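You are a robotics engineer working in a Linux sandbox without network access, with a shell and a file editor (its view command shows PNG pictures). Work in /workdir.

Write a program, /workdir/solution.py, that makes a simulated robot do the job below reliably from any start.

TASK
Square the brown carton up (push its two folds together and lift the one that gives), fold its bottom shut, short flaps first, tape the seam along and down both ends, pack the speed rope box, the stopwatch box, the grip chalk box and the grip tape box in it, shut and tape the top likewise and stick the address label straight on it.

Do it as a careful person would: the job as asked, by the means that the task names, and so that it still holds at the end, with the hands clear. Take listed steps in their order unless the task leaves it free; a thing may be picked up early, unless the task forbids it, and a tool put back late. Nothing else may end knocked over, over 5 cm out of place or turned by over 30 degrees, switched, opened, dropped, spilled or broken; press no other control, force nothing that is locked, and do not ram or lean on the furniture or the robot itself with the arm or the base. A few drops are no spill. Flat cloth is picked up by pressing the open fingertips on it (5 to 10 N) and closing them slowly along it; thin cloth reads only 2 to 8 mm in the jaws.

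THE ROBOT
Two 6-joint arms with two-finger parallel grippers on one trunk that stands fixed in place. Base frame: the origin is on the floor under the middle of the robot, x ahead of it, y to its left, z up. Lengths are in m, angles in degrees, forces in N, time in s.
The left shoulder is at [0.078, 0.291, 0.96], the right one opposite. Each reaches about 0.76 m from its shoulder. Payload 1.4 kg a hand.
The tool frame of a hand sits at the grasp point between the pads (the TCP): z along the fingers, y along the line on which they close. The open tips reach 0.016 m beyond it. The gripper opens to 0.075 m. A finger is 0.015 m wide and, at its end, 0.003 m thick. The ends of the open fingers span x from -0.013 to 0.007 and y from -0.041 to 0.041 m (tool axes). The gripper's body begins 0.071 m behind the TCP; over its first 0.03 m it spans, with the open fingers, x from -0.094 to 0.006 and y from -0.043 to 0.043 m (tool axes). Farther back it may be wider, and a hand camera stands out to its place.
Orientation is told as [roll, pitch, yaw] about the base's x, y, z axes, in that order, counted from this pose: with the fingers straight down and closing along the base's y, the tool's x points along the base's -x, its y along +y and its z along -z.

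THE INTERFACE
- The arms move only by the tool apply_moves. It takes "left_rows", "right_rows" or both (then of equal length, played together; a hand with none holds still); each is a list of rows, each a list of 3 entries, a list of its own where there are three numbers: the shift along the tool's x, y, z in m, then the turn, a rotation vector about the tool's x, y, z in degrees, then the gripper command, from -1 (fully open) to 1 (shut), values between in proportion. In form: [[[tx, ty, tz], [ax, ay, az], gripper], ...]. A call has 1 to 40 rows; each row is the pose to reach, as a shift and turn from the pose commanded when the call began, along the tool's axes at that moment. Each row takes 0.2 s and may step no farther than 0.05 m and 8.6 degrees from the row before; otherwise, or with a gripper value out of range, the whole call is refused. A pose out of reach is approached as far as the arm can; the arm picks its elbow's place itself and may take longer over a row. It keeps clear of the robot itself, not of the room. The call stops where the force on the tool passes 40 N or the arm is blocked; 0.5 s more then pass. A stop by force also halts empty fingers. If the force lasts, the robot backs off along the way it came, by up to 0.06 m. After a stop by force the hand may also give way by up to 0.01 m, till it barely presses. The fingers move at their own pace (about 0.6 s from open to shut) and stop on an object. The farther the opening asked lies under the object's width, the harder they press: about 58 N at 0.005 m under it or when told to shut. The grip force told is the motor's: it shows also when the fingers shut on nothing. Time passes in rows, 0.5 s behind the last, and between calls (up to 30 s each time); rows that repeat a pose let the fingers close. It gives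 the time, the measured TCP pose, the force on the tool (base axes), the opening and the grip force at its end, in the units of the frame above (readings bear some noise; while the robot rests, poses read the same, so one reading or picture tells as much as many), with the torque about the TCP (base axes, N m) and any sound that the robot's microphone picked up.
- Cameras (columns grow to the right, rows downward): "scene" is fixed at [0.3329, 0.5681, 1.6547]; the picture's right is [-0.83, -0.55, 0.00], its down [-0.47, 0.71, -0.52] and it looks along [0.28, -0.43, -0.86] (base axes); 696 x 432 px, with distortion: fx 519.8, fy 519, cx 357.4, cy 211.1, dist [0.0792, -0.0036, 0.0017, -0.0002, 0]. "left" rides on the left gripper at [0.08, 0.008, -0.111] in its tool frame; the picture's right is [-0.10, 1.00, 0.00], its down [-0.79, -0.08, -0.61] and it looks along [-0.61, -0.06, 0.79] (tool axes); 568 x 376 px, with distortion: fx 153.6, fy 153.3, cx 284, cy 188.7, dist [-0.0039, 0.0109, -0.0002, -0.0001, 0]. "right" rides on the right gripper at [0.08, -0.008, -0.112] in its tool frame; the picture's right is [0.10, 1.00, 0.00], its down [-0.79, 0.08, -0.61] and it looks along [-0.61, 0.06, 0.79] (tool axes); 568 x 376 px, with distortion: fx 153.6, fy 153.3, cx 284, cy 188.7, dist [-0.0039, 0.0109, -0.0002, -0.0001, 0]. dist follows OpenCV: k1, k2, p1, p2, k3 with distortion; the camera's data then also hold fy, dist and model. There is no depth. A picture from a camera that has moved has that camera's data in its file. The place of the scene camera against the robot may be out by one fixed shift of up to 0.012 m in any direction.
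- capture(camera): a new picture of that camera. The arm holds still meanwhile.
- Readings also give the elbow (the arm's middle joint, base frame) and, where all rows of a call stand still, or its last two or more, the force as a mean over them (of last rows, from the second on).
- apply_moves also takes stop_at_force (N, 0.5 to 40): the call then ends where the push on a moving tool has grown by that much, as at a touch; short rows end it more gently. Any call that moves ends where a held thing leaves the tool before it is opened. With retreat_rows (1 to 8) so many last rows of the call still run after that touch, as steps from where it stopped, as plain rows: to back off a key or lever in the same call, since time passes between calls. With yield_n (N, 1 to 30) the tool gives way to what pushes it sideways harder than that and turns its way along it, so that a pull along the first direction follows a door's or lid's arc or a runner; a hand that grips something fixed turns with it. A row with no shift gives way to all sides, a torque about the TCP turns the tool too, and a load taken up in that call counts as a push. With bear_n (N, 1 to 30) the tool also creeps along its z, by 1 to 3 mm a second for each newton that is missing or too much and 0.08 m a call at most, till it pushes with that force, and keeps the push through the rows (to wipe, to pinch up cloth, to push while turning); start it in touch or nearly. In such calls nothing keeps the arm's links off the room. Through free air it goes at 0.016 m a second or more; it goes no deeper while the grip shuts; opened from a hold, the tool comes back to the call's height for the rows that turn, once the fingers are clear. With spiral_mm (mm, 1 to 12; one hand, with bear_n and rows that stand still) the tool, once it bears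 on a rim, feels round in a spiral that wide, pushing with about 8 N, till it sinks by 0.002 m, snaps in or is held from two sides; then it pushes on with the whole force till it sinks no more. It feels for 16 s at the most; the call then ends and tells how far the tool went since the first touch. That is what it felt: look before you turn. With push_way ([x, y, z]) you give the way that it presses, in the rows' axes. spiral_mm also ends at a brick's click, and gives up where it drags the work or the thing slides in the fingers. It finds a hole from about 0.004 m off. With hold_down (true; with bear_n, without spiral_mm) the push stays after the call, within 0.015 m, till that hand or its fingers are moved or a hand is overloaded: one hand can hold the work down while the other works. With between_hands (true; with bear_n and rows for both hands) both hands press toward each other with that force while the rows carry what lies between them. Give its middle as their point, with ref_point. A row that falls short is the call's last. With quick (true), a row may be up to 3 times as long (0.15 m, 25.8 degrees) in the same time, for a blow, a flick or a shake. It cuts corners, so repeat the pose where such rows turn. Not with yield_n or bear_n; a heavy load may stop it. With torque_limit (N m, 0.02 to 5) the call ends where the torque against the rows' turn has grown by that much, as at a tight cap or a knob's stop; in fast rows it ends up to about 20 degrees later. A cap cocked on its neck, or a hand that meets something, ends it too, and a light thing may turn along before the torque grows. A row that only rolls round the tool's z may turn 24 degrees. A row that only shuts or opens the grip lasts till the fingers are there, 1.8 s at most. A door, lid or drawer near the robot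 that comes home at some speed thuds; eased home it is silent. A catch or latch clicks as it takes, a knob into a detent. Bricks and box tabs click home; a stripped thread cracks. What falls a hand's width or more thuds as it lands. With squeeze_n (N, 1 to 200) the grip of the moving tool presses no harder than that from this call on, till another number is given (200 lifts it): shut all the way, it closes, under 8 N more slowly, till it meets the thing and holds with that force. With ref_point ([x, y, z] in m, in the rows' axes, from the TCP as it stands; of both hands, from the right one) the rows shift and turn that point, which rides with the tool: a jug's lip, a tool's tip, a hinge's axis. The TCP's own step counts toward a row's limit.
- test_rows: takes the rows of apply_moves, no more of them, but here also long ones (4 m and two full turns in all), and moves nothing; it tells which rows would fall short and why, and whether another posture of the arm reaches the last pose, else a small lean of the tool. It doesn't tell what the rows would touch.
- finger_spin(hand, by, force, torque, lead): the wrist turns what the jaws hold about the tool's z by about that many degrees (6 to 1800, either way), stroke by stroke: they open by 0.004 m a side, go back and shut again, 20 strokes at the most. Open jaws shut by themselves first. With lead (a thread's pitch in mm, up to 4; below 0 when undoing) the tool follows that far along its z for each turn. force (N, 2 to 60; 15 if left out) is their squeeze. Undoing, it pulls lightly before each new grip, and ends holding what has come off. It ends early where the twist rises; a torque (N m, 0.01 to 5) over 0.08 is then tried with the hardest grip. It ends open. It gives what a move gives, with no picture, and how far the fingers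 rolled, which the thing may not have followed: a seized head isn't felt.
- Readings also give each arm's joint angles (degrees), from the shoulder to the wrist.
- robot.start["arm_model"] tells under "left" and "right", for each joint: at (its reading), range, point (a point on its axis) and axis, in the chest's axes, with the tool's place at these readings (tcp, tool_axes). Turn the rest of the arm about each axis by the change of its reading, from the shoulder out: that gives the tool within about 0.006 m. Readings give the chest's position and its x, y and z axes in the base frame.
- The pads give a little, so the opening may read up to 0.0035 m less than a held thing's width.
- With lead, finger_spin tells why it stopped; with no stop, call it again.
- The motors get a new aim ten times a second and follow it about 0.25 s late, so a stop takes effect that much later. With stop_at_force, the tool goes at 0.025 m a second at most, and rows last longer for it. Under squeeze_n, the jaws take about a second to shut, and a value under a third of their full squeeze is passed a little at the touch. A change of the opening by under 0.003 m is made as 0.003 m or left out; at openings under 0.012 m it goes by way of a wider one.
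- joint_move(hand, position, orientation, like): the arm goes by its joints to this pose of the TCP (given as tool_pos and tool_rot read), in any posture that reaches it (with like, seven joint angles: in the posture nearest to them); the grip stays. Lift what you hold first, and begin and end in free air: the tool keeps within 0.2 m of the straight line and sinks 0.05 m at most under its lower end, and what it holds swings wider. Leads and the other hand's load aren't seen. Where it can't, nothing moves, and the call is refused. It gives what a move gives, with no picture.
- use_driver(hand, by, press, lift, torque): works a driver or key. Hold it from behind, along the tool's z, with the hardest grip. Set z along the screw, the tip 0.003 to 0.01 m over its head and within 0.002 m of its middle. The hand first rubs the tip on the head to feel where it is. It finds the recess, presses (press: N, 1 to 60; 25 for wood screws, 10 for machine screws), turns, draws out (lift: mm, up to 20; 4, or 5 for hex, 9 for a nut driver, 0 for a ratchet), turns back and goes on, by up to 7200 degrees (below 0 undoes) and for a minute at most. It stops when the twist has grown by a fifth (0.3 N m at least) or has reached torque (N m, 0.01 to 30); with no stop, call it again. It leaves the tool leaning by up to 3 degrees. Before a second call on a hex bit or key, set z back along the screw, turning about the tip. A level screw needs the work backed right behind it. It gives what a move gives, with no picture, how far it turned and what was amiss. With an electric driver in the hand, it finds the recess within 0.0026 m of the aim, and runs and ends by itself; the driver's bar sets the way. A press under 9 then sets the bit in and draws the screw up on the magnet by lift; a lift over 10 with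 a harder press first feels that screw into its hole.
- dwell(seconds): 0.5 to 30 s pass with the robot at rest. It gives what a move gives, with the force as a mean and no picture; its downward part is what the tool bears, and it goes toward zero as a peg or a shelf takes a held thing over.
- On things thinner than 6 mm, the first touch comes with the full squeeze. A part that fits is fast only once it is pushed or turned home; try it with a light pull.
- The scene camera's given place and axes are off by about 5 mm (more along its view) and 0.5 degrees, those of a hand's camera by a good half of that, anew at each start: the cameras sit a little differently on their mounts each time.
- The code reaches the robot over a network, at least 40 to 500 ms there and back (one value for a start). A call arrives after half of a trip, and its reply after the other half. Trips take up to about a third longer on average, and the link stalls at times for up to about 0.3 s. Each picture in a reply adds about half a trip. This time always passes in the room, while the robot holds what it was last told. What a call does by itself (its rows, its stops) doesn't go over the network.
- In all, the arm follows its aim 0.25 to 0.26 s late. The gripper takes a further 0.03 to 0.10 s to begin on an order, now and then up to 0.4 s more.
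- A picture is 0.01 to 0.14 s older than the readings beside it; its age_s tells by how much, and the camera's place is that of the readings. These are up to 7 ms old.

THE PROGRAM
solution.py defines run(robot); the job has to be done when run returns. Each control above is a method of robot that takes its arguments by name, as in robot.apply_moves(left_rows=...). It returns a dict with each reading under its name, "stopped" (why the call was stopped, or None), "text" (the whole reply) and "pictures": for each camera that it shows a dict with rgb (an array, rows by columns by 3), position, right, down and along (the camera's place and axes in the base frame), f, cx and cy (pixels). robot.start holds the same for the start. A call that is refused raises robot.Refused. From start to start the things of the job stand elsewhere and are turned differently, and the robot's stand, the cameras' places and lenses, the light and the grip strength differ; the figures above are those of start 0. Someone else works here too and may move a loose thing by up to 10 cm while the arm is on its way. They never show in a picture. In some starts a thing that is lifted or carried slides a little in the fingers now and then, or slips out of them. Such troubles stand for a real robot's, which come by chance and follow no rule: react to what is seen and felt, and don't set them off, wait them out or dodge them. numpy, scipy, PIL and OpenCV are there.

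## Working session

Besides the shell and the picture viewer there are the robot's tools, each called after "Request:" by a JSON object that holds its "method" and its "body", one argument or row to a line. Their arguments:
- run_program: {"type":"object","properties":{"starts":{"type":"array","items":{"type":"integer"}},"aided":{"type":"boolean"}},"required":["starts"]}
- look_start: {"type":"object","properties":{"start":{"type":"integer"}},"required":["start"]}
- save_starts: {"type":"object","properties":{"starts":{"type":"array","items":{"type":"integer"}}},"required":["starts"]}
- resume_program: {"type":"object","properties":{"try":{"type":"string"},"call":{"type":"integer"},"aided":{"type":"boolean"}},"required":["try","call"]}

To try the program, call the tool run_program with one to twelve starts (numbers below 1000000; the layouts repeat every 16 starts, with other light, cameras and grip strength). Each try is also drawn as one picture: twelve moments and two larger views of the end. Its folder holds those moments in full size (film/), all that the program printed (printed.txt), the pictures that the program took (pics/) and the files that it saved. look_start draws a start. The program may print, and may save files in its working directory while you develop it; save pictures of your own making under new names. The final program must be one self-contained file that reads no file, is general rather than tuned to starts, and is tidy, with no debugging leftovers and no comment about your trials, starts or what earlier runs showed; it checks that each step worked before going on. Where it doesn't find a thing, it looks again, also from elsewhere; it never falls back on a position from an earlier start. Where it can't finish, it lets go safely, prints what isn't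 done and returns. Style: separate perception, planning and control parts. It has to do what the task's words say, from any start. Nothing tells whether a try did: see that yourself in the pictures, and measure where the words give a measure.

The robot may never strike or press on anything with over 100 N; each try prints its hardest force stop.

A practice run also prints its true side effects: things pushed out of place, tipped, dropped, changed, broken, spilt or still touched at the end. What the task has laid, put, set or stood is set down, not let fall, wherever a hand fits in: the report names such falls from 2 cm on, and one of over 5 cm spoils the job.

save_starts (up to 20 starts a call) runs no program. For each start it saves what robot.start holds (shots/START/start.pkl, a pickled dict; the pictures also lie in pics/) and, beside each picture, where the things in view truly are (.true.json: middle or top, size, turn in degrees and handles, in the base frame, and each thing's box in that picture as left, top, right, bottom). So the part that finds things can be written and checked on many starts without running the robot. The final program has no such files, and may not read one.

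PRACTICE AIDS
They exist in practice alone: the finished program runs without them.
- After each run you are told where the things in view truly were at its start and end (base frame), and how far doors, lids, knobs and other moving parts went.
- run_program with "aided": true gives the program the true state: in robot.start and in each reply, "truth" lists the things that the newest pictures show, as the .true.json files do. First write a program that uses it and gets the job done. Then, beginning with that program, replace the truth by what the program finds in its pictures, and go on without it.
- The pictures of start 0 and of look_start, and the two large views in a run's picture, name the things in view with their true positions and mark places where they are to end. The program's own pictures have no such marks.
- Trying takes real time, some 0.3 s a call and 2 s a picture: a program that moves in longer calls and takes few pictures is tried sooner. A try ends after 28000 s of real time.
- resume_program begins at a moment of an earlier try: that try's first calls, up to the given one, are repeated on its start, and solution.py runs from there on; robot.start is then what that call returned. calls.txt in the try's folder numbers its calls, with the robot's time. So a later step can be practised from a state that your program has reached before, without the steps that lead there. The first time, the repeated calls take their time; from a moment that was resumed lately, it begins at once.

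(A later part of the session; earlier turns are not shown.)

```bash
cd /workdir; cat dev/src/35_worker.py
```

```text
# =====================================================================================
# Control: going about, looking, taking and setting down
# =====================================================================================

# Joint angles for the survey, the same for both arms, and what is added to them from round to round.
SURVEY = [(5, 10, 85, 80, 90, 0), (-20, 35, 75, 60, 55, 10), (-15, 15, 115, 25, 110, -35), (0, -10, 130, 55, 65, -45),
          (15, 45, 55, 80, 80, -85), (28, 20, 100, 75, 100, -10), (20, 35, 90, 35, 85, 45), (5, 45, 65, 75, 120, 80),
          (-25, 10, 115, 65, 125, -10), (-5, 55, 40, 85, 85, -15), (15, -15, 120, 75, 90, 10), (-15, 10, 85, 65, 90, 0)]
SURVEY_CHANGES = [(0, 0, 0, 0, 0, 0), (-3, -3, -3, -2, -8, 12), (-2, -5, 0, -6, 8, -12)]


class Cargo:
    """A thing in the jaws, in the tool's frame, with the opening that it gave and the place that it was taken from."""

    def __init__(self, name, origin, grasp, width):
        self.name, self.origin, self.width = name, origin, width
        self.thing = origin.but(pose=grasp.inverse())

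    @property
    def grasp(self):
        return self.thing.pose.inverse()


class Worker:
    """Joins eyes, plans and hands, and keeps what is known of the things."""

    def __init__(self, robot):
        self.hands, self.things = Hands(robot), {}
        self.planner = Planner(self.hands.arms, self.things)
        self.cargo, self.pinching, self.homes, self.packed = {}, set(), {}, {}
        self.lens, self.neutral = {}, {}

    @property
    def carton(self):
        return self.things["carton"]

    def idle(self, hand):
        return hand not in self.cargo and hand not in self.pinching and not self.hands.push[hand].any()

    def until(self, done, act, what, tries=3):
        """Acts until it is seen to be done; picks itself up after mishaps."""
        for _ in range(tries):
            if done():
                return
            try:
                act()
            except Failed as mishap:
                print(f"While trying to {what}: {mishap}")
                self.recover()
        if not done():
            raise Failed(f"could not {what}")

    def recover(self):
        """Takes the hands off everything but what they still carry, and looks at the carton and at anything dropped."""
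        dropped = []
        for hand in sorted(("right", "left"), key=self.pinching.__contains__):
            if hand in self.cargo and not self.holds(hand):
                cargo, tool = self.cargo[hand], self.hands.pose(hand)
                dropped.append(cargo.name)
                self.release(hand, cargo.origin.put(*tool.at(cargo.thing.pose.p)[:2], (tool @ cargo.thing.pose).yaw))
            with contextlib.suppress(Failed):
                self.back_off(hand)
        with contextlib.suppress(Failed):
            self.look("carton", *self.carton.likely_upsets(), flaps=self.carton.loose_flaps())
        for name in dropped:
            thing = self.things[name]
            if isinstance(thing, Box) and self.carton.surrounds(thing.pose.p) and min(self.carton.lower) > 80:
                self.stow(thing.but(pose=thing.pose + 0.008 * Z))
                with contextlib.suppress(Failed):
                    self.look_inside()
            else:
                self.find_dropped(name, thing)

    def back_off(self, hand):
        hands = self.hands
        hands.move(hand, Way(push=FREE))
        hands.relieve(hand)
        if hand not in self.cargo:
            hands.load[hand] = None
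            self.pinching.discard(hand)
            if hands.opening(hand) > 0.001:
                hands.set_jaws(hand, min(WIDE, hands.opening(hand) + 0.012))
        tool = hands.target(hand)
        if tool.p[2] < 0.98:
            hands.move(hand, Way(tool) + (0.05 * Z - 0.03 * tool.R[:, 2]), speed=0.06)

    # ---- free motion

    def limbs(self):
        hands = self.hands
        return {hand: Limb(hands.arms[hand], hands.aim[hand], hands.jaws[hand] if hand not in self.cargo else self.cargo[hand].width,
                           thing_balls(self.cargo[hand].thing) if hand in self.cargo else NOTHING) for hand in HANDS}

    def go(self, **ways):
        """Takes the hands through free air to these waypoints; an idle hand makes room."""
        hands = self.hands
        goals = {hand: hands.reach(hand, way.pose_for(hands.arms[hand])) for hand, way in ways.items()}
        limbs = self.limbs()
        plan, slack = self.planner.routes(limbs, goals)
        for hand in set(HANDS) - set(ways):
            crowded = apart(limbs[hand].balls(), limbs[OTHER[hand]].at(goals[OTHER[hand]]).balls()) < 0.12
            if (slack < 0 or crowded) and self.idle(hand) and abs(limbs[hand].angles - PARK).max() > 1:
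                roomy = self.planner.routes(limbs, {hand: PARK, **goals})
                plan, slack = roomy if roomy[1] > min(slack, 0) - 0.005 else (plan, slack)
        if slack < -0.035:
            raise Failed("there is no free way for the hands")
        for hand, postures in plan:
            path = [Way(hands.arms[hand].tool(posture), push=FREE) for posture in postures]
            jaws = ways[hand].jaws if hand in ways and hand not in self.cargo else None
            hands.move(hand, *path, Way(jaws=jaws), curved=True, speed=0.12 if hand in self.cargo else 0.2, spin=40, rest=2)

    def take_posture(self, **postures):
        self.go(**{hand: Way(self.hands.arms[hand].tool(posture)) for hand, posture in postures.items()})

    def park(self, *hands):
        self.take_posture(**dict.fromkeys(hands, PARK))

    # ---- looking

    def survey(self):
        """Looks at the table from many postures, calibrates the arms and finds all things; looks again while one is missing."""
        hands, views = self.hands, []
        for change in SURVEY_CHANGES:
            for posture in np.add(SURVEY, change):
                hands.follow(speed=0.2, spin=40, rest=4, curved=True, **{hand: [hands.arms[hand].tool(posture)] for hand in HANDS})
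                views += [hands.picture(hand) for hand in HANDS]
            self.stock(views)
            missing = [name for name in ("carton", "mat", "tape gun", "label feeder", *Box.KINDS) if not self.things.get(name)]
            if not missing:
                return
        raise Failed(f"the {missing[0]} is nowhere to be seen")

    def stock(self, views):
        for view in views:
            self.lens[view.name] = copy.copy(view)
            self.lens[view.name].clear_to = np.where(view.hidden, 0, 9).astype(np.float32)
        for hand in HANDS:
            self.neutral[hand] = np.median(np.vstack([view.table_tints() for view in views if view.name == hand]), 0)
        for view in views:
            view.balance(self.neutral[view.name])
        self.things.update(take_stock(self.hands.arms, views))
        for hand in HANDS:
            self.hands.aim_at_rest(hand)

    def picture(self, hand):
        view = self.hands.picture(hand)
        view.balance(self.neutral[hand], hulls(self.in_sight(None)))
        return view

    def view(self, hand, points, hiding, earlier=(), facing=None):
        """A picture of these points; an idle hand first goes where it sees them well, and otherwise than the earlier views."""
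        if self.idle(hand):
            limbs = self.limbs()
            posture = self.planner.lookout(limbs[hand], limbs[OTHER[hand]], self.lens[hand], points, hiding,
                                           [view.pose.p for view in earlier], facing)
            if posture is not limbs[hand].angles:
                self.take_posture(**{hand: posture})
        return self.picture(hand)

    def in_sight(self, name):
        """All other things that may hide the named one."""
        held = [cargo.thing.but(pose=self.hands.pose(hand) @ cargo.thing.pose) for hand, cargo in self.cargo.items() if cargo.name != name]
        return self.planner.others(name) + held + [box.but(pose=self.carton.pose @ box.pose) for box in self.packed.values()]

    def look(self, name, *guesses, hands=HANDS, views=(), flaps=None):
        """Finds a thing anew, at one of the guesses or around the first, and looks again from elsewhere until it has."""
        guesses, views, earlier = guesses or (self.things[name],), list(views), []
        self.things[name] = guesses[0]
        for extent, turns in ((0.12, 30), (0.12, 30), (0.2, 90), (0.35, 180)):
            known = self.in_sight(name)
            if not views or extent > 0.12:
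                idle = [hand for hand in hands if self.idle(hand)]
                for hand in [*hands, *idle * (len(idle) < len(hands))]:
                    views.append(self.view(hand, guesses[0].corners(), hulls(known), earlier + views))
            found = self.identify(name, guesses, views, known, extent, turns, flaps)
            if found:
                self.things[name] = found
                return found
            if extent > 0.12:
                hands = HANDS
            else:
                earlier, views = earlier + views, []
        raise Failed(f"the {name} is nowhere to be seen")

    def identify(self, name, guesses, views, known, extent, turns, flaps):
        return recognise(guesses, views, known, extent, turns, flaps or {})

    def confirm(self, name, *hands):
        """Makes sure, from where the hands are about to take hold, that the thing has not been moved."""
        before, poses = self.things[name], [self.hands.target(hand) for hand in hands]
        found = self.look(name, hands=hands, views=[self.picture(hand) for hand in hands])
        distance, angle = found.pose.gap(before.pose)
        if distance > 0.015 or angle > 10:
            raise Failed(f"the {name} has been moved")
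        if any(pose.gap(self.hands.target(hand))[0] > 0.001 for hand, pose in zip(hands, poses)):
            self.go(**{hand: Way(pose) for hand, pose in zip(hands, poses)})
        return found

    def check_cargo(self, hand, views):
        """Takes over how the thing lies in the jaws, and returns the grasp."""
        cargo = self.cargo[hand]
        found = fit_in_hand(cargo.thing, self.hands.pose(hand), views, hulls(self.in_sight(cargo.name)))
        if not self.holds(hand):
            raise Failed(f"the {cargo.name} has slipped out of the fingers")
        cargo.thing = found or cargo.thing
        return cargo.grasp

    def sees_tape(self):
        """Whether the tape is seen to run along the seam and well down both end walls."""
        carton, hiding = self.carton, hulls(self.in_sight("carton"))
        views = [self.view(hand, tape_track(carton, stretch)[0].reshape(-1, 3), hiding, facing=carton.pose.R @ facing)
                 for hand, stretch, facing in (("right", (0.105, 0.15), X), ("left", (-0.15, 0.1), unit(Z - X)))]
        carton = self.look("carton", views=views)
        return self.judge_tape(carton, views, hiding)

    def judge_tape(self, carton, views, hiding):
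        return bare_length(carton, views, hiding) < 0.012

    def look_inside(self):
        """Finds out, from above, how the packed boxes lie; looks elsewhere for the last one if it is not among them."""
        self.go(right=Packing(self.carton).way_out()[-1])
        views = [self.picture("right"), self.view("left", self.carton.corners(), [])]
        carton = self.look("carton", hands=["left"], views=views)
        self.packed = self.judge_inside(carton, views[0], self.packed)
        name, box = [*self.packed.items()][-1]
        if box.filled < 0.15:
            del self.packed[name]
            self.find_dropped(name, self.homes[name].put(*carton.pose.at(box.pose.p)[:2], box.pose.yaw))

    def find_dropped(self, name, guess):
        """Looks for a thing that has got loose; a box that lies in the carton counts as packed."""
        with contextlib.suppress(Failed):
            self.look(name, guess)
        if isinstance(guess, Box) and self.carton.surrounds(self.things[name].pose.p):
            self.stow(self.things[name])

    def judge_inside(self, carton, view, packed):
        return fit_contents(carton, view, packed)

    def finish(self):
        """Sets down whatever is still held, and takes the hands clear."""
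        for hand in HANDS:
            with contextlib.suppress(Failed):
                if not self.idle(hand):
                    self.back_off(hand)
                if hand in self.cargo:
                    self.put_back(hand)
        with contextlib.suppress(Failed):
            self.park(*HANDS)

    # ---- taking and setting down

    def holds(self, hand):
        """A label is too thin to be felt."""
        return self.hands.opening(hand) > 0.5 * self.cargo[hand].width - 0.002

    def descend(self, hand, pose, back, within=0.002):
        """Brings the hand exactly to a pose, from this far back."""
        hands = self.hands
        hands.move(hand, Way(pose) + back, rest=2)
        hands.settle(hand, within=within)
        hands.move(hand, pose, speed=0.05, rest=2)
        if -hands.lag(hand) @ unit(back) > 0.008 or np.linalg.norm(hands.lag(hand)) > 0.016:
            raise Failed("the fingers met something")

    def pick(self, hand, name, grasp, width, squeeze, back=Z):
        """Takes hold of a thing; the grasp is a waypoint in its frame."""
        self.go(**{hand: Way(self.things[name].pose @ grasp.pose, grasp.jaws) + 0.09 * back})
        thing = self.confirm(name, hand)
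        self.descend(hand, thing.pose @ grasp.pose, 0.04 * back, 0.006 if isinstance(thing, Box) else 0.002)
        opening = self.hands.grip(hand, squeeze)
        if not width - 0.005 < opening < width + 0.012:
            raise Failed(f"the fingers did not get hold of the {name}")
        self.homes.setdefault(name, thing)
        self.cargo[hand], self.things[name] = Cargo(name, thing, grasp.pose, opening), None
        self.hands.load[hand] = thing.WEIGHT, grasp.pose.local(thing.CENTRE_OF_MASS)

    def release(self, hand, thing):
        self.things[self.cargo.pop(hand).name], self.hands.load[hand] = thing, None

    def stow(self, box):
        """From now on the box belongs to the carton's contents."""
        self.packed[box.name], self.things[box.name] = box.but(pose=self.carton.pose.inverse() @ box.pose), None

    def set_down(self, hand, thing, jaws):
        """Lowers what the hand holds from just above this place, lets go of it and rises."""
        hands, pose = self.hands, thing.pose @ self.cargo[hand].grasp
        hands.lower(hand, Way(pose + 0.002 * Z))
        self.release(hand, thing)
        hands.move(hand, hands.target(hand) - 0.002 * Z, Way(jaws=jaws), rest=4)
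        hands.move(hand, Way(hands.target(hand)) + 0.07 * Z)

    def carry(self, hand, thing, jaws):
        """Carries what the hand holds to this place, low over the table, and sets it down."""
        self.hands.shift(hand, 0.03 * Z)
        self.go(**{hand: Way(thing.pose @ self.cargo[hand].grasp) + 0.03 * Z})
        self.set_down(hand, thing, jaws)

    def put_back(self, hand):
        self.carry(hand, self.cargo[hand].origin, min(WIDE, self.cargo[hand].width + 0.03))

    def pinch(self, hand, pose_on, back, jaws=0.05, squeeze=30):
        """Takes hold of a flap at pose_on(carton)."""
        way = Way(pose_on(self.carton), jaws)
        self.go(**{hand: way + (back + max(0, 0.05 - back[2]) * Z)})
        self.hands.move(hand, way + back, way, speed=0.06, rest=2)
        self.close_on_flap(hand, squeeze)

    def close_on_flap(self, hand, squeeze, widest=0.01):
        self.pinching.add(hand)
        if not 0.001 < self.hands.grip(hand, squeeze) < widest:
            raise Failed("the fingers did not get hold of the flap")

    def unpinch(self, hand, away, openings=(0.015, 0.03)):
        self.hands.move(hand, *[Way(jaws=opening, push=FREE) for opening in openings], rest=2)
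        self.pinching.discard(hand)
        self.hands.shift(hand, away, speed=0.08)
```

```bash
cd /workdir; sed -n 1,330p dev/src/40_skills.py
```

```text
# =====================================================================================
# The job: moving the carton about
# =====================================================================================

UPSIDE_DOWN, UPRIGHT = MAT + 0.124, MAT + 0.05
SHUT_FLAPS = dict.fromkeys(range(4), 90)
ASIDE = 0.061


def mat_front(worker):
    return worker.things["mat"].pose.p[0] - MAT_SIZE[0] / 2


def mat_right(worker):
    return worker.things["mat"].pose.p[1] - MAT_SIZE[1] / 2


def bring(worker, wish, needs, move, turns=(0,), content=0.8):
    """Moves the carton, by move(worker, goal), until it stands about as well for needs(carton) as it can."""
    planner = worker.planner
    if planner.merit("carton", worker.carton, needs) > content:
        return
    goal = planner.station("carton", wish, needs, turns)
    best = planner.merit("carton", goal, needs)

    def there():
        distance, angle = worker.carton.pose.gap(goal.pose)
        return distance < 0.012 and angle < 3 or distance < 0.03 and angle < 7 and planner.merit("carton", worker.carton, needs) > best - 0.25

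    try:
        worker.until(there, lambda: move(worker, goal), "move the carton", 5)
    except Failed:
        if planner.merit("carton", worker.carton, needs) < min(0, best - 0.5):
            raise


def glide_poses(worker, goal):
    """The carton's poses, closely spaced, on a free way to its goal."""
    path = [worker.carton.pose] + worker.planner.glide("carton", worker.carton, goal)
    return [a.blend(b, t) for a, b in zip(path, path[1:]) for t in np.linspace(0, 1, 2 + int(a.gap(b)[1] / 6))[1:]]


def drag_flat(worker, goal):
    """Slides the flat carton under two fingertips, through 30 degrees at the most."""
    hands, start = worker.hands, worker.carton.pose
    poses = [pose for pose in glide_poses(worker, goal) if start.gap(pose)[1] < 31]
    across = rz(wrap(start.yaw - poses[-1].yaw) / 2) @ Y
    spots = {hand: start.local(start.p + 0.003 * Z - 0.085 * side * across) for hand, side in SIDE.items()}

    def pressing(pose, before=None):
        pulls = {hand: pose.at(spot) - (before or pose).at(spot) for hand, spot in spots.items()}
        return {hand: fingertip_on(hand, pose.at(spots[hand]), 2.2 * pull / (np.linalg.norm(pull) + 0.001) - 4 * Z)
                for hand, pull in pulls.items()}

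    worker.go(**shifted(pressing(start), 0.09 * Z))
    worker.confirm("carton", *HANDS)
    hands.together(shifted(pressing(start), 0.01 * Z), pressing(start), speed=0.06, rest=2)
    for before, pose in zip([start] + poses, poses):
        hands.together(pressing(before.blend(pose, 0.1), before), pressing(pose, before), speed=0.05, rest=0)
    hands.together(pressing(poses[-1]), shifted(pressing(poses[-1]), FREE), shifted(pressing(poses[-1]), 0.09 * Z), speed=0.08)
    worker.look("carton", worker.carton.but(pose=poses[-1]), worker.carton)


def tow(worker, goal, holds, weight):
    """Draws the open carton by a flap, and takes some of its weight off the mat.

    Of the holds, each a hand and its pose_on(carton), it takes the first among those that get farthest."""
    hands, carton, way = worker.hands, worker.carton, glide_poses(worker, goal)

    def within_reach(hand, pose_on):
        def reached(pose):
            return all(hands.arms[hand].reaches(pose_on(carton.but(pose=pose + rise * Z))) > -3 for rise in (0, 0.01))
        return list(itertools.takewhile(reached, [carton.pose] + way))[1:]

    hand, pose_on = max(holds, key=lambda hold: len(within_reach(*hold)))
    poses = within_reach(hand, pose_on)
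    if not poses:
        raise Failed("no flap is within reach")
    if hand not in worker.pinching:
        worker.pinch(hand, pose_on, 0.06 * Z, squeeze=50 if weight > Carton.WEIGHT else 30)
    worker.park(OTHER[hand])
    grasp, lift = carton.pose.inverse() @ hands.target(hand), 0.004 * Z * (weight > 0)
    hands.load[hand] = weight, grasp.local(FREE) * (weight <= Carton.WEIGHT)
    hands.move(hand, *[Way(pose @ grasp + lift, push=FREE) for pose in [carton.pose] + poses], speed=0.05, spin=20)
    hands.load[hand] = None
    hands.move(hand, poses[-1] @ grasp, rest=2)
    worker.things["carton"] = carton.but(pose=poses[-1])
    worker.unpinch(hand, 0.06 * Z)
    worker.look("carton", worker.carton, carton)


def take_by_the_sides(worker, hold):
    """Brings both fingertips to the long walls; hold(force, gap) gives their waypoints."""
    hands = worker.hands
    worker.go(**shifted(hold(0, 0.04), 0.05 * Z))
    hands.together(hold(0, 0.015), speed=0.08)
    hands.together(hold(0, 0), hold(9, 0), speed=0.04, rest=2)


def leave_the_sides(worker, hold):
    worker.hands.load.update(left=None, right=None)
    worker.hands.together(hold(9, 0), hold(5, 0), hold(0, 0), hold(0, 0.03), speed=0.035)
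    worker.hands.together(shifted(hold(0, 0.05), 0.06 * Z))


def side_hold(carton, force=0.0, gap=0.0):
    return by_the_sides(carton, carton.pose.p, -45, force, gap, 34)


def slide_by_the_sides(worker, goal):
    """Shifts the shut carton between two fingertips."""
    carton, poses = worker.carton, glide_poses(worker, goal)
    weight = carton.WEIGHT + sum(box.WEIGHT for box in worker.packed.values())
    take_by_the_sides(worker, functools.partial(side_hold, carton))
    worker.hands.load.update(left=(weight / 2, TIP), right=(weight / 2, TIP))
    worker.hands.together(*[side_hold(carton.but(pose=pose + 0.005 * Z), 9) for pose in [carton.pose] + poses], speed=0.05, spin=20)
    worker.things["carton"] = goal
    leave_the_sides(worker, functools.partial(side_hold, goal))
    worker.look("carton", goal, carton)


# =====================================================================================
# The job: moving the boxes about
# =====================================================================================

def box_at(worker, name, x, y, yaw):
    box = worker.things[name]
    return box.but(pose=Pose((x, y, MAT + box.size[2] / 2), rz(yaw)))


def drag_box(worker, name, spot):
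    """Draws a box that cannot be gripped where it lies toward a spot, with a fingertip on its top."""
    hands, box, plan = worker.hands, worker.things[name], worker.planner.drag(name, spot)
    if not plan:
        raise Failed(f"the {name} is out of reach")
    hand, touch, goal = plan
    back, shift = 0.04 * Z - 0.04 * (box.pose @ touch).R[:, 2], goal.pose.p - box.pose.p
    worker.go(**{hand: Way(box.pose @ touch, SHUT) + back})
    touch = Way(worker.confirm(name, hand).pose @ touch, SHUT)
    hands.move(hand, touch + 0.01 * Z, touch.pushing(-4 * Z), speed=0.05, rest=2)
    hands.move(hand, Way(push=2.5 * unit(shift) - 4 * Z), touch.pose + shift, Way(push=FREE), speed=0.03)
    hands.move(hand, touch + (shift + 0.015 * Z), touch + (shift + back))
    worker.look(name, goal, box, hands=[hand])


def ferry(worker, name, spot):
    """Moves a box to this spot if one grasp will do for it, and else nearer."""
    planner, box = worker.planner, worker.things[name]
    holds = planner.box_holds(name)
    if not holds:
        return drag_box(worker, name, spot)

    def needs(hand, grasp):
        return lambda there: ([there], [{hand: Way(there.pose @ grasp.pose, grasp.jaws)}])

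    def nearer(hand):
        grasp = next(grasp for _, holder, grasp in holds if holder == hand)
        x, y, _ = box.pose.blend(spot.pose, min(1, 0.24 / (box.pose.gap(spot.pose)[0] + 0.001))).p
        return hand, grasp, planner.station(name, box_at(worker, name, x, y, box.pose.yaw), needs(hand, grasp), (0, -20, 20, -40, 40), 0.18)

    for _, hand, grasp in holds:
        goal = max((spot, spot.varied(0, 0, 180)), key=lambda there: planner.merit(name, there, needs(hand, grasp)))
        if abs(grasp.pose.R[1, 1]) > 0.999 and planner.merit(name, goal, needs(hand, grasp)) > 0.4:
            break
    else:
        hand, grasp, goal = min(map(nearer, sorted({hand for _, hand, _ in holds})), key=lambda move: move[2].pose.gap(spot.pose)[0])
    worker.pick(hand, name, grasp, box.size[1], 25)
    worker.carry(hand, goal, grasp.jaws)
    worker.look(name, hands=[hand], views=[worker.picture(hand)])


def shift_box(worker, name, spot, will_do, tries):
    """Ferries a box toward spot() until will_do(box)."""
    def done():
        return name in worker.packed or worker.things[name] and will_do(worker.things[name])

    worker.until(done, lambda: worker.put_back(*worker.cargo) if worker.cargo else ferry(worker, name, spot()), f"move the {name}", tries)


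def make_room(worker, wish, needs, turns):
    """Moves boxes to the left if they keep the carton from a good place, or would be hard to reach behind it."""
    planner, middle = worker.planner, worker.things["mat"].pose.p[1]

    def at_hand(box):
        return box.pose.p[1] > middle and (box.pose.p[1] > 0.05 or any(hold[1] == "left" for hold in planner.box_holds(box.name)))

    behind = [name for name in Box.KINDS if not at_hand(worker.things[name])]
    for names in [behind] + [behind + [name] for name in Box.KINDS if name not in behind] + [list(Box.KINDS)]:
        place = planner.without(*names).station("carton", wish, needs, turns)
        if planner.without(*names).merit("carton", place, needs) > 0.65:
            break
    room = planner.room_for(*needs(place))

    def aside(box):
        return [box], [{"left": Way(box.pose @ box_grasp(box, 0, 0.02, 0), WIDE, loose=True)}], room + (0, 0, 0, 0.01)

    def spot(name):
        x, y, _ = worker.things[name].pose.p
        wish = box_at(worker, name, np.clip(x, 0.36, 0.52), max(y + 0.08, middle + 0.3), 0)
        return planner.station(name, wish, aside, (0, 30, -30, 60, -60, 90), 0.18)

    def will_do(box):
        return at_hand(box) and clearance(room, Blocks(box.hull())) > 0.01

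    for name in names:
        with contextlib.suppress(Failed):
            shift_box(worker, name, functools.partial(spot, name), will_do, 5)
        if worker.cargo:
            worker.put_back(*worker.cargo)


# =====================================================================================
# The job: squaring the carton up and standing it on its head
# =====================================================================================

def squaring_needs(carton):
    tube = carton.sheared(80, 3)
    first, second = Squaring(carton), Squaring(tube)
    return [carton, carton.sheared(130, 3)], [first.around(True), first.raising(75), second.raising(95), {"right": second.overbending(135)},
                                              {"right": Erecting(tube, tube).approach()[0]}]


def take_by_the_folds(worker):
    hands = worker.hands
    worker.go(**shifted(Squaring(worker.carton).around(), 0.12 * Z))
    carton = worker.confirm("carton", *HANDS)
    squaring = Squaring(carton)
    hands.together(shifted(squaring.around(), 0.015 * Z))
    hands.settle(*HANDS)
    hands.together(shifted(squaring.around(), -0.002 * Z), squaring.around(pressed=True), speed=0.03, rest=2)
    squaring = Squaring(carton.but(pose=carton.pose - (0.007 + hands.lag("left") @ squaring.along) * squaring.along))
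    hands.move("right", Way(push=-Z), squaring.fold(squaring.start, -Z), speed=0.03, rest=2)
    return squaring


def lead_fold(hands, squaring, start, goal, force=4.0, rest=1):
    shears = np.linspace(start, goal, 2 + int(abs(goal - start) / 4))[1:]
    hands.together(*[squaring.raising(shear, force) for shear in shears], speed=0.04, rest=rest)
    if np.linalg.norm(hands.lag("right")) > 0.028:
        raise Failed("the fingers slipped off the folds")


def leave_the_fold(hands, squaring, start, goal):
    hands.move("right", *[squaring.fold(shear, gap=0.003) for shear in np.linspace(start, goal, 10)[1:]], speed=0.04)
    hands.move("right", Way(hands.target("right"), 0.045) + (0.02 * squaring.along + 0.03 * Z))


def break_open(worker):
    """While the carton only tilts and does not open, the fingertips stay as far apart as they were."""
    hands, squaring = worker.hands, take_by_the_folds(worker)
    lead, flat = functools.partial(lead_fold, hands, squaring), squaring.FLAT

    def span():
        return np.linalg.norm(hands.pose("left").at(TIP) - hands.pose("right").at(TIP))

    hands.together(*[squaring.raising(flat, force) for force in np.arange(2, 9, 0.5)], speed=0.04)
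    for force in (15, 21, 27):
        lead(flat, flat, 9)
        squaring.floor -= (hands.lag("left") + hands.lag("right")) @ squaring.along / 2 * squaring.along
        lead(flat, flat, 9)
        wide = span()
        lead(flat, 10, 9)
        lead(10, 10, force, rest=3)
        lead(10, 38, force)
        if span() < wide - 0.01:
            lead(38, 78)
            leave_the_fold(hands, squaring, 78, 35)
            break
        lead(38, flat, 8)
    else:
        lead(flat, flat, 0)
    hands.move("left", Way(push=FREE), squaring.stop(0.03) + 0.05 * Z)
    worker.look("carton", *worker.carton.sheared(30, 3).likely_upsets())


def overbend_folds(worker):
    """The creases keep more than half of their greatest bend."""
    hands, squaring = worker.hands, take_by_the_folds(worker)
    for start, goal in itertools.pairwise(np.linspace(squaring.start, 95, 3)):
        lead_fold(hands, squaring, start, goal)
    hands.move("right", squaring.overbending(100), speed=0.04, rest=3)
    hands.move("left", Way(push=FREE), squaring.stop(0.06) + 0.07 * Z, squaring.stop(0.16) + 0.18 * Z)
    hands.move("right", *[squaring.overbending(shear) for shear in np.linspace(100, 136, 8)[1:]], speed=0.04, rest=6)
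    leave_the_fold(hands, squaring, 136, 88)
    worker.look("carton", *worker.carton.sheared(80, 3).likely_upsets())


def creasing_needs(lying, standing):
    erecting = Erecting(lying, standing)
    moments = [{"right": way} for way in erecting.ways()[2::2]]
    for hand, side in SIDE.items():
        holder = Way(side_pinch(standing, OTHER[hand], 2 + side), SHUT)
        moments += [{hand: short_flap_push(standing, hand, aside).way(angle, 0, *off), OTHER[hand]: holder}
                    for aside, angle, *off in ((0, 0, 0.06, 0.04), (ASIDE, 5), (ASIDE, 45), (0, 60), (0, 140))]
    return [standing, erecting.tilted(33, 1, 0)], moments


def stand_on_its_head(worker):
    hands, lying = worker.hands, worker.carton
    wish = Carton(Pose((max(0.455, mat_front(worker) + 0.075), -0.06, UPSIDE_DOWN), rz(-90)), lying.shear)
    standing = worker.planner.station("carton", wish, functools.partial(creasing_needs, lying), (0, -8, 8, 16))
    erecting = Erecting(lying, standing)
    worker.park("left")
    worker.go(right=erecting.approach()[0])
    hands.move("right", *erecting.approach()[1:], speed=0.05, rest=2)
    worker.close_on_flap("right", 8, 0.045)
    hands.load["right"] = 0.7, FREE
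    hands.move("right", *erecting.ways()[:2], speed=0.06)
    worker.close_on_flap("right", 20, 0.03)
    hands.move("right", *erecting.ways()[2:], speed=0.08, rest=2)
    hands.load["right"] = None
    hands.move("right", Way(), rest=2)
    worker.look("carton", standing, lying)


def square_up(worker):
    flat, turns = worker.carton, (0, -10, 10, -20, 20)
    wish = flat.varied(0, 0, wrap(-90 - flat.pose.yaw) * 0.7)
    make_room(worker, wish, squaring_needs, turns)

    def act():
        if worker.carton.shear < 15:
            bring(worker, wish, squaring_needs, drag_flat, turns, 0.6)
            break_open(worker)
        else:
            (overbend_folds if worker.carton.shear < 66 else stand_on_its_head)(worker)

    worker.until(lambda: worker.carton.stands(), act, "square the carton up", 14)
```

```bash
cd /workdir; sed -n 330,665p dev/src/40_skills.py
```

```text
    worker.until(lambda: worker.carton.stands(), act, "square the carton up", 14)


# =====================================================================================
# The job: folding the flaps
# =====================================================================================

def look_at_flaps(worker, expected):
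    """Looks at the carton, whose flaps should now stand at these angles, or else about where they were."""
    carton = worker.carton
    ranges = {wall: (min(angle, carton.upper[wall]) - 10, min(90, max(angle, carton.upper[wall]) + 20)) for wall, angle in expected.items()}
    return worker.look("carton", carton.folded(expected), carton, flaps=ranges)


def swing(hands, pushes, start, goal, holder=None, most=0.5):
    """Turns flaps step by step, pushing the harder the more they lag, and returns how far they went.

    A hand that holds the carton pushes back."""
    sign, angles, moments = np.sign(goal - start), dict.fromkeys(pushes, start), dict.fromkeys(pushes, 0.15)
    for _ in range(int(abs(goal - start) / 10) + 8):
        pace = min(sign * goal, sign * np.mean(list(angles.values())) + 14)
        ahead = {hand: sign * min(pace, sign * angle + 14) for hand, angle in angles.items()}
        ways = {hand: push.way(ahead[hand], moments[hand]) for hand, push in pushes.items()}
        if holder:
            ways[holder] = Way(push=ways[OTHER[holder]].push * (-1, -1, 0) - 2 * Z)
        hands.together(ways, speed=0.04)
        for hand, push in pushes.items():
            angles[hand] = push.angle(hands.pose(hand), ahead[hand])
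            moments[hand] = np.clip(moments[hand] + 0.008 * sign * (ahead[hand] - angles[hand]), 0.1, most)
        if all(sign * (goal - angle) < 5 for angle in angles.values()) or max(np.linalg.norm(hands.lag(hand)) for hand in pushes) > 0.03:
            break
    return angles


def crease_short_flap(worker, hand):
    """One hand holds the open tube by a long flap; the other overbends a short flap, so that it stays about shut.

    Until a short flap stands between the long ones, a push at its middle would shear the tube: it begins next to the held wall."""
    hands, holder, wall, held = worker.hands, OTHER[hand], 1 - SIDE[hand], 2 + SIDE[hand]
    if holder not in worker.pinching:
        worker.pinch(holder, lambda carton: side_pinch(carton, holder, held), 0.06 * Z, WIDE, 20)
        hands.move(holder, Way(push=-2 * Z))
    if hand in worker.pinching:
        worker.unpinch(hand, 0.06 * Z - 0.02 * SIDE[hand] * Y, (0.015, 0.03, 0.045, 0.06))
        worker.look("carton")
    carton = worker.carton
    square, start, aside = carton.sheared(90, held), carton.upper[wall], max(carton.upper[::2]) < 25
    push = short_flap_push(square, hand)
    first = short_flap_push(carton.sheared(85, held), hand, ASIDE) if aside else push

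    def ease_off(path, *angles):
        hands.together(*[{hand: path.way(angle), holder: Way(push=-2 * Z)} for angle in angles], speed=0.05)

    worker.go(**{hand: first.way(start, gap=0.06, beyond=0.04 * (start < 30))})
    hands.move(hand, first.way(start, gap=0.018), speed=0.06)
    hands.settle(hand)
    if aside:
        if swing(hands, {hand: first}, start, 50, holder, 0.4)[hand] < 33:
            ease_off(first, start)
            hands.move(hand, first.way(start, gap=0.04))
            return let_tube_relax(worker, holder)
        start = 26
        ease_off(first, 35, start)
        hands.move(hand, first.way(start, gap=0.012), push.way(start, gap=0.012), speed=0.06, rest=2)
    swing(hands, {hand: push}, start, 140, holder)
    ease_off(push, 110, 90, 75)
    hands.move(hand, push.way(70, gap=0.06))
    worker.things["carton"] = square
    look_at_flaps(worker, {wall: 80})


def let_tube_relax(worker, holder):
    """Lifted off the mat, a tube that has been sheared too far springs back."""
    hands, carton = worker.hands, worker.carton
    hands.move(holder, Way(hands.target(holder)) + 0.02 * Z, Way(hands.target(holder), push=-2 * Z), speed=0.05, rest=2)
    worker.look("carton", *[carton.sheared(shear, 2 - SIDE[holder]) for shear in (80, 90, 100)], flaps={0: (0, 20), 2: (0, 20)})


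def press_top_short_flaps(worker):
    hands, pushes = worker.hands, top_short_flap_pushes(worker.carton)
    start = min(worker.carton.upper[::2])
    worker.go(**shifted(flaps_pushed(pushes, start, gap=0.025), 0.06 * Z))
    hands.together(flaps_pushed(pushes, start, gap=0.012), speed=0.06, rest=2)
    swing(hands, pushes, start, 128)
    hands.together(*[flaps_pushed(pushes, angle) for angle in (105, 85, 70)], speed=0.05)
    hands.together(flaps_pushed(pushes, 65, gap=0.05))
    look_at_flaps(worker, {0: 74, 2: 74})


def turned_flap(carton, wall, angle):
    pose = end_pinch(carton, wall, angle)
    return Way(pose, push=-4 * Z * (angle > 0), at=pose.local(carton.pose.at(-0.075, 0, 0.05)))


def turn_long_flap(worker, wall, bend=60):
    """The left hand turns a long flap over the short ones and keeps hold of it; for the first, the right hand holds these down."""
    hands, carton, start = worker.hands, worker.carton, worker.carton.upper[wall]
    outward = carton.hinge(wall).R @ rx(-start) @ Z
    worker.pinch("left", lambda _: end_pinch(carton, wall, start), 0.045 * outward - 0.03 * carton.pose.R[:, 0] * (start > -30))
    if start < -10:
        hands.move("left", *[turned_flap(carton, wall, angle) for angle in np.linspace(start, 0, 6)[1:]], spin=20, rest=2)
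    if wall == 1:
        worker.things["carton"] = carton.folded({wall: max(start, 0)})
        worker.go(right=presser(carton) + 0.1 * Z)
        hands.move("right", presser(carton) + 0.03 * Z, presser(carton).pushing(-3 * Z), speed=0.06, rest=3)
    for angles in ((5, 10, 20), (30, 40), (50, 56, bend)):
        hands.move("left", *[turned_flap(carton, wall, max(angle, start)) for angle in angles], spin=20, rest=3)
    if wall == 1:
        hands.move("right", presser(carton) + (0.02 * Z - 0.01 * carton.pose.R[:, 1]), presser(carton) + 0.08 * Z, speed=0.08)
    worker.things["carton"] = carton.folded({wall: bend})


def crease_long_flap(worker, wall):
    """Let go, a long flap springs back by half of its greatest bend."""
    hands, carton = worker.hands, worker.carton
    turn_long_flap(worker, wall, 68)
    if wall == 1:
        hands.move("right", presser(carton) + (0.1 * Z - 0.15 * carton.pose.R[:, 1]), speed=0.08)
    hands.move("left", turned_flap(carton, wall, 38).pushing(FREE), spin=25, rest=2)
    worker.unpinch("left", 0.02 * Z - 0.055 * carton.pose.R[:, 0], (0.012, 0.025))
    worker.things["carton"] = carton
    look_at_flaps(worker, {wall: 34, 0: 86, 2: 86})


def take_over_flap(worker, push):
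    """The right fingertip takes a long flap over from the left hand and presses it shut."""
    worker.hands.move("right", push.way(57, gap=0.03), push.way(57), push.way(57, 0.18), speed=0.06, rest=2)
    worker.unpinch("left", off_the_end(worker.carton, worker.hands.target("left")), (0.012,))
    worker.hands.move("right", push.way(70, 0.3), push.way(80, 0.35), push.way(92, 0.48), speed=0.04, rest=2)


def crease_spread_flap(worker):
    """A flap that has been spread springs back so far that it has to be shut all the way, to keep the short flaps down."""
    carton, push = worker.carton, covering_push(worker.carton)
    turn_long_flap(worker, 1)
    take_over_flap(worker, push)
    worker.hands.move("right", push.way(70, 0.1), push.way(50), push.way(30), push.way(30, gap=0.02, beyond=0.04), speed=0.05)
    worker.things["carton"] = carton
    look_at_flaps(worker, {1: 28, 0: 84, 2: 84})


def press_long_flaps(worker):
    hands, pushes = worker.hands, long_flap_pushes(worker.carton)
    start = min(worker.carton.upper[1::2]) - 3
    worker.go(**shifted(flaps_pushed(pushes, start, gap=0.015), 0.04 * Z))
    hands.together(flaps_pushed(pushes, start, gap=0.012), speed=0.06, rest=2)
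    for angle, moment in ((start + 7, 0.1), (max(45, start + 15), 0.25), (60, 0.32), (75, 0.33), (92, 0.4)):
        hands.together(flaps_pushed(pushes, angle, moment), speed=0.04)
    hands.together(flaps_pushed(pushes, 70), flaps_pushed(pushes, 50), speed=0.05)
    hands.together(shifted(flaps_pushed(pushes, 45, gap=0.03), 0.02 * Z))
    look_at_flaps(worker, {1: 48, 3: 48})


def taping_needs(carton):
    taping = Taping(carton, GUN_TAPING_GRASP)
    first, second = [Taping.APPROACH[1], Taping.FIRST_HALF[-1]], [Taping.SECOND_HALF[1], Taping.LAST_WALL[-1], Taping.CUT[-1]]
    guns = [Gun(taping.way(*row).pose @ GUN_TAPING_GRASP.inverse()) for row in Taping.APPROACH + Taping.leaving(62)[:1]]
    return [carton] + guns, taping.moments(second, steadying(carton)) + taping.moments(first, astride(carton, 90))


def sealing_needs(carton, bend):
    shapes, moments = taping_needs(carton)
    moments += [{"left": Way(end_pinch(carton, 1, angle), SHUT), "right": presser(carton)} for angle in (0, bend)]
    return shapes, moments + [{"left": Way(end_pinch(carton, wall, angle), SHUT)}
                              for wall in (1, 3) for angle in (min(0, carton.upper[wall]), bend)]


def sealing_place(worker):
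    return worker.carton.put(max(0.487, mat_front(worker) + 0.09), -0.065, -33)


def fold_bottom(worker):
    for hand, side in SIDE.items():
        worker.until(lambda: worker.carton.upper[1 - side] > 62, lambda: crease_short_flap(worker, hand), "fold a short flap", 5)

    def pose_on(carton):
        return side_pinch(carton, "left", 3)

    def needs(carton):
        shapes, moments = sealing_needs(carton, 68)
        return shapes, moments + [flaps_pushed(long_flap_pushes(carton), angle) for angle in (28, 92)] + [{"left": Way(pose_on(carton), SHUT)}]

    bring(worker, sealing_place(worker), needs, functools.partial(tow, holds=[("left", pose_on)], weight=0), (0, -5, 5, -10, 10), 1)
    for wall in (1, 3):
        worker.until(lambda: worker.carton.upper[wall] > 18, lambda: crease_long_flap(worker, wall), "fold a long flap")
    worker.until(lambda: min(worker.carton.upper[1::2]) > 41, lambda: press_long_flaps(worker), "press the long flaps down")


def fold_top(worker):
    def needs(carton):
        shapes, moments = sealing_needs(carton, 60)
        pushes, near = top_short_flap_pushes(carton), long_flap_pushes(carton)["right"]
        for wall, push in ((1, covering_push(carton)), (3, near)):
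            pose = end_pinch(carton, wall, 60)
            moments += [{"left": Way(pose) + shift, "right": push.way(57)} for shift in (FREE, off_the_end(carton, pose))]
        moments += [{"left": astride(carton, 25, True), "right": near.way(90)}]
        return shapes, moments + [flaps_pushed(pushes, angle) for angle in (0, 128)] + [{"right": Way(towing_pinch(carton), SHUT)}]

    bring(worker, sealing_place(worker), needs, functools.partial(tow, holds=TOWING_HOLDS, weight=2), (0, -5, 5, -10, 10), 1)
    worker.until(lambda: min(worker.carton.upper[::2]) > 50, lambda: press_top_short_flaps(worker), "fold the short flaps")
    worker.until(lambda: worker.carton.upper[1] > 18, lambda: crease_spread_flap(worker), "fold a long flap")


# =====================================================================================
# The job: taping
# =====================================================================================

GUN_JAWS, GUN_HANDLE = 0.06, 0.0217


def take_gun(worker, grasp):
    if "right" not in worker.cargo:
        worker.pick("right", "tape gun", Way(grasp, GUN_JAWS), GUN_HANDLE, 200, -(worker.things["tape gun"].pose @ grasp).R[:, 2])


def put_gun(worker, place):
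    worker.carry("right", place, GUN_JAWS)
    worker.look("tape gun", hands=["right"], views=[worker.picture("right")])


def shift_gun(worker, place, what):
    def there():
        gun = worker.things["tape gun"]
        return gun is not None and gun.pose.gap(place.pose)[0] < 0.015 and gun.pose.gap(place.pose)[1] < 8

    def act():
        take_gun(worker, GUN_CARRYING_GRASP)
        put_gun(worker, place)

    worker.until(there, act, what, 4)


def gun_needs(gun):
    grasps = (GUN_CARRYING_GRASP, GUN_TAPING_GRASP, GUN_TAPING_GRASP @ Pose(-0.09 * Z))
    return [gun], [{"right": Way(gun.pose @ grasp, GUN_JAWS)} for grasp in grasps]


def lay_gun_ready(worker):
    """Turns the gun on the table, so that the hand can take it the other way round."""
    gun, planner = worker.things["tape gun"], worker.planner
    if planner.merit("tape gun", gun, gun_needs) < 0.5:
        wish = gun.put(max(min(gun.pose.p[0], 0.46), mat_front(worker) + 0.08), min(gun.pose.p[1], mat_right(worker) - 0.14), 58)
        shift_gun(worker, planner.station("tape gun", wish, gun_needs, (0, -6, 6, -12, 12)), "lay the tape gun ready")


def bring_flaps_together(worker):
    """Flaps that stand too far apart for the left hand's span are brought down one after the other."""
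    hands, carton = worker.hands, worker.carton
    start, push = carton.upper[1] - 3, long_flap_pushes(carton)["right"]
    turn_long_flap(worker, 3)
    worker.go(right=push.way(57, gap=0.05))
    take_over_flap(worker, push)
    worker.things["carton"] = carton.folded({3: 90})
    worker.go(left=astride(carton, start, True) + (0.04 * Z + 0.01 * carton.pose.R[:, 1]))
    hands.move("left", astride(carton, start, True) + 0.008 * carton.pose.R[:, 1], speed=0.05)
    hands.move("left", *[astride(carton, angle, True, 7.0 * (angle - start) / (90 - start)) for angle in np.linspace(start, 90, 8)],
               speed=0.04, rest=2)
    hands.follow(left=[Way(push=holding_down(carton))], right=[Way(push=FREE)], rest=2)
    hands.move("right", push.way(90, gap=0.05) + 0.03 * Z, speed=0.08)


def press_flaps_together(worker):
    hands, carton = worker.hands, worker.carton
    start = min(np.mean(carton.upper[1::2]), 80) - 3
    worker.go(left=astride(carton, start) + 0.04 * Z)
    hands.move("left", astride(carton, start) + 0.005 * Z, speed=0.05)
    stages = ((45, 0.15), (55, 0.3), (65, 0.55), (75, 0.75), (85, 0.9), (90, 1))
    hands.move("left", *[astride(carton, max(angle, start)).pushing(share * holding_down(carton)) for angle, share in stages],
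               speed=0.04, rest=3)


def hold_flaps_shut(worker):
    (press_flaps_together if min(worker.carton.upper[1::2]) > 40 else bring_flaps_together)(worker)
    if worker.hands.lag("left")[2] < -0.012:
        raise Failed("the long flaps did not go down")
    worker.look("carton", worker.carton.folded(SHUT_FLAPS))


def run_gun_along(worker):
    """The tape rips as it unrolls, about once in 27 mm, and snaps when it is cut. Returns whether it was laid in one piece."""
    hands, carton = worker.hands, worker.carton

    def play(force, *stages):
        hands.heard.clear()
        for rows in stages:
            hands.together(*taping.moments(rows, Way(push=force)), speed=0.04, rest=2)
        return [sound for sound in hands.heard if sound in ("rip", "snap")]

    worker.go(right=Taping(carton, worker.cargo["right"].grasp).way(*Taping.APPROACH[0]))
    taping = Taping(carton, worker.check_cargo("right", [worker.picture(hand) for hand in HANDS]))
    if play(holding_down(carton), Taping.APPROACH, *[[row] for row in Taping.FIRST_WALL[:-3]], Taping.FIRST_WALL[-3:])[-1:] != ["rip"]:
        raise Failed("the tape did not stick")
    sounds = play(holding_down(carton), Taping.FIRST_HALF)
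    over, beside = hands.target("left"), steadying(carton)
    hands.move("left", Way(push=FREE), over + carton.pose.R @ (-0.015, 0, 0.02), Way(over + carton.pose.R @ (-0.028, 0.05, 0.025), SHUT),
               beside + 0.025 * Z, speed=0.08)
    hands.move("left", beside.pushing(FREE), beside, speed=0.05, rest=2)
    sounds += play(beside.push, Taping.SECOND_HALF, Taping.LAST_WALL[:3], Taping.LAST_WALL[3:])
    for row in Taping.CUT:
        if "snap" in play(beside.push, [row]):
            break
    play(beside.push, Taping.leaving(row[2]))
    hands.move("left", Way(push=FREE), beside + 0.06 * Z)
    return sounds[:7] == ["rip"] * 7


def tape_seam(worker):
    taped = []

    def act():
        if "right" in worker.cargo:
            put_gun(worker, worker.cargo["right"].origin)
        bring(worker, sealing_place(worker), taping_needs, slide_by_the_sides, (0, -5, 5, -10, 10), -0.4)
        lay_gun_ready(worker)
        worker.park("right")
        hold_flaps_shut(worker)
        take_gun(worker, GUN_TAPING_GRASP)
        worker.hands.shift("right", 0.06 * Z, rest=2)
        in_one_piece = run_gun_along(worker)
        worker.park("left")
        put_gun(worker, worker.cargo["right"].origin)
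        taped.append(worker.sees_tape() and in_one_piece)

    worker.until(lambda: any(taped), act, "tape the seam")
    worker.things["carton"] = worker.carton.folded(SHUT_FLAPS).but(taped=True)


def return_gun(worker):
    shift_gun(worker, worker.homes["tape gun"], "put the tape gun back")


# =====================================================================================
# The job: turning the carton over and packing it
# =====================================================================================

def turned_over(carton):
```

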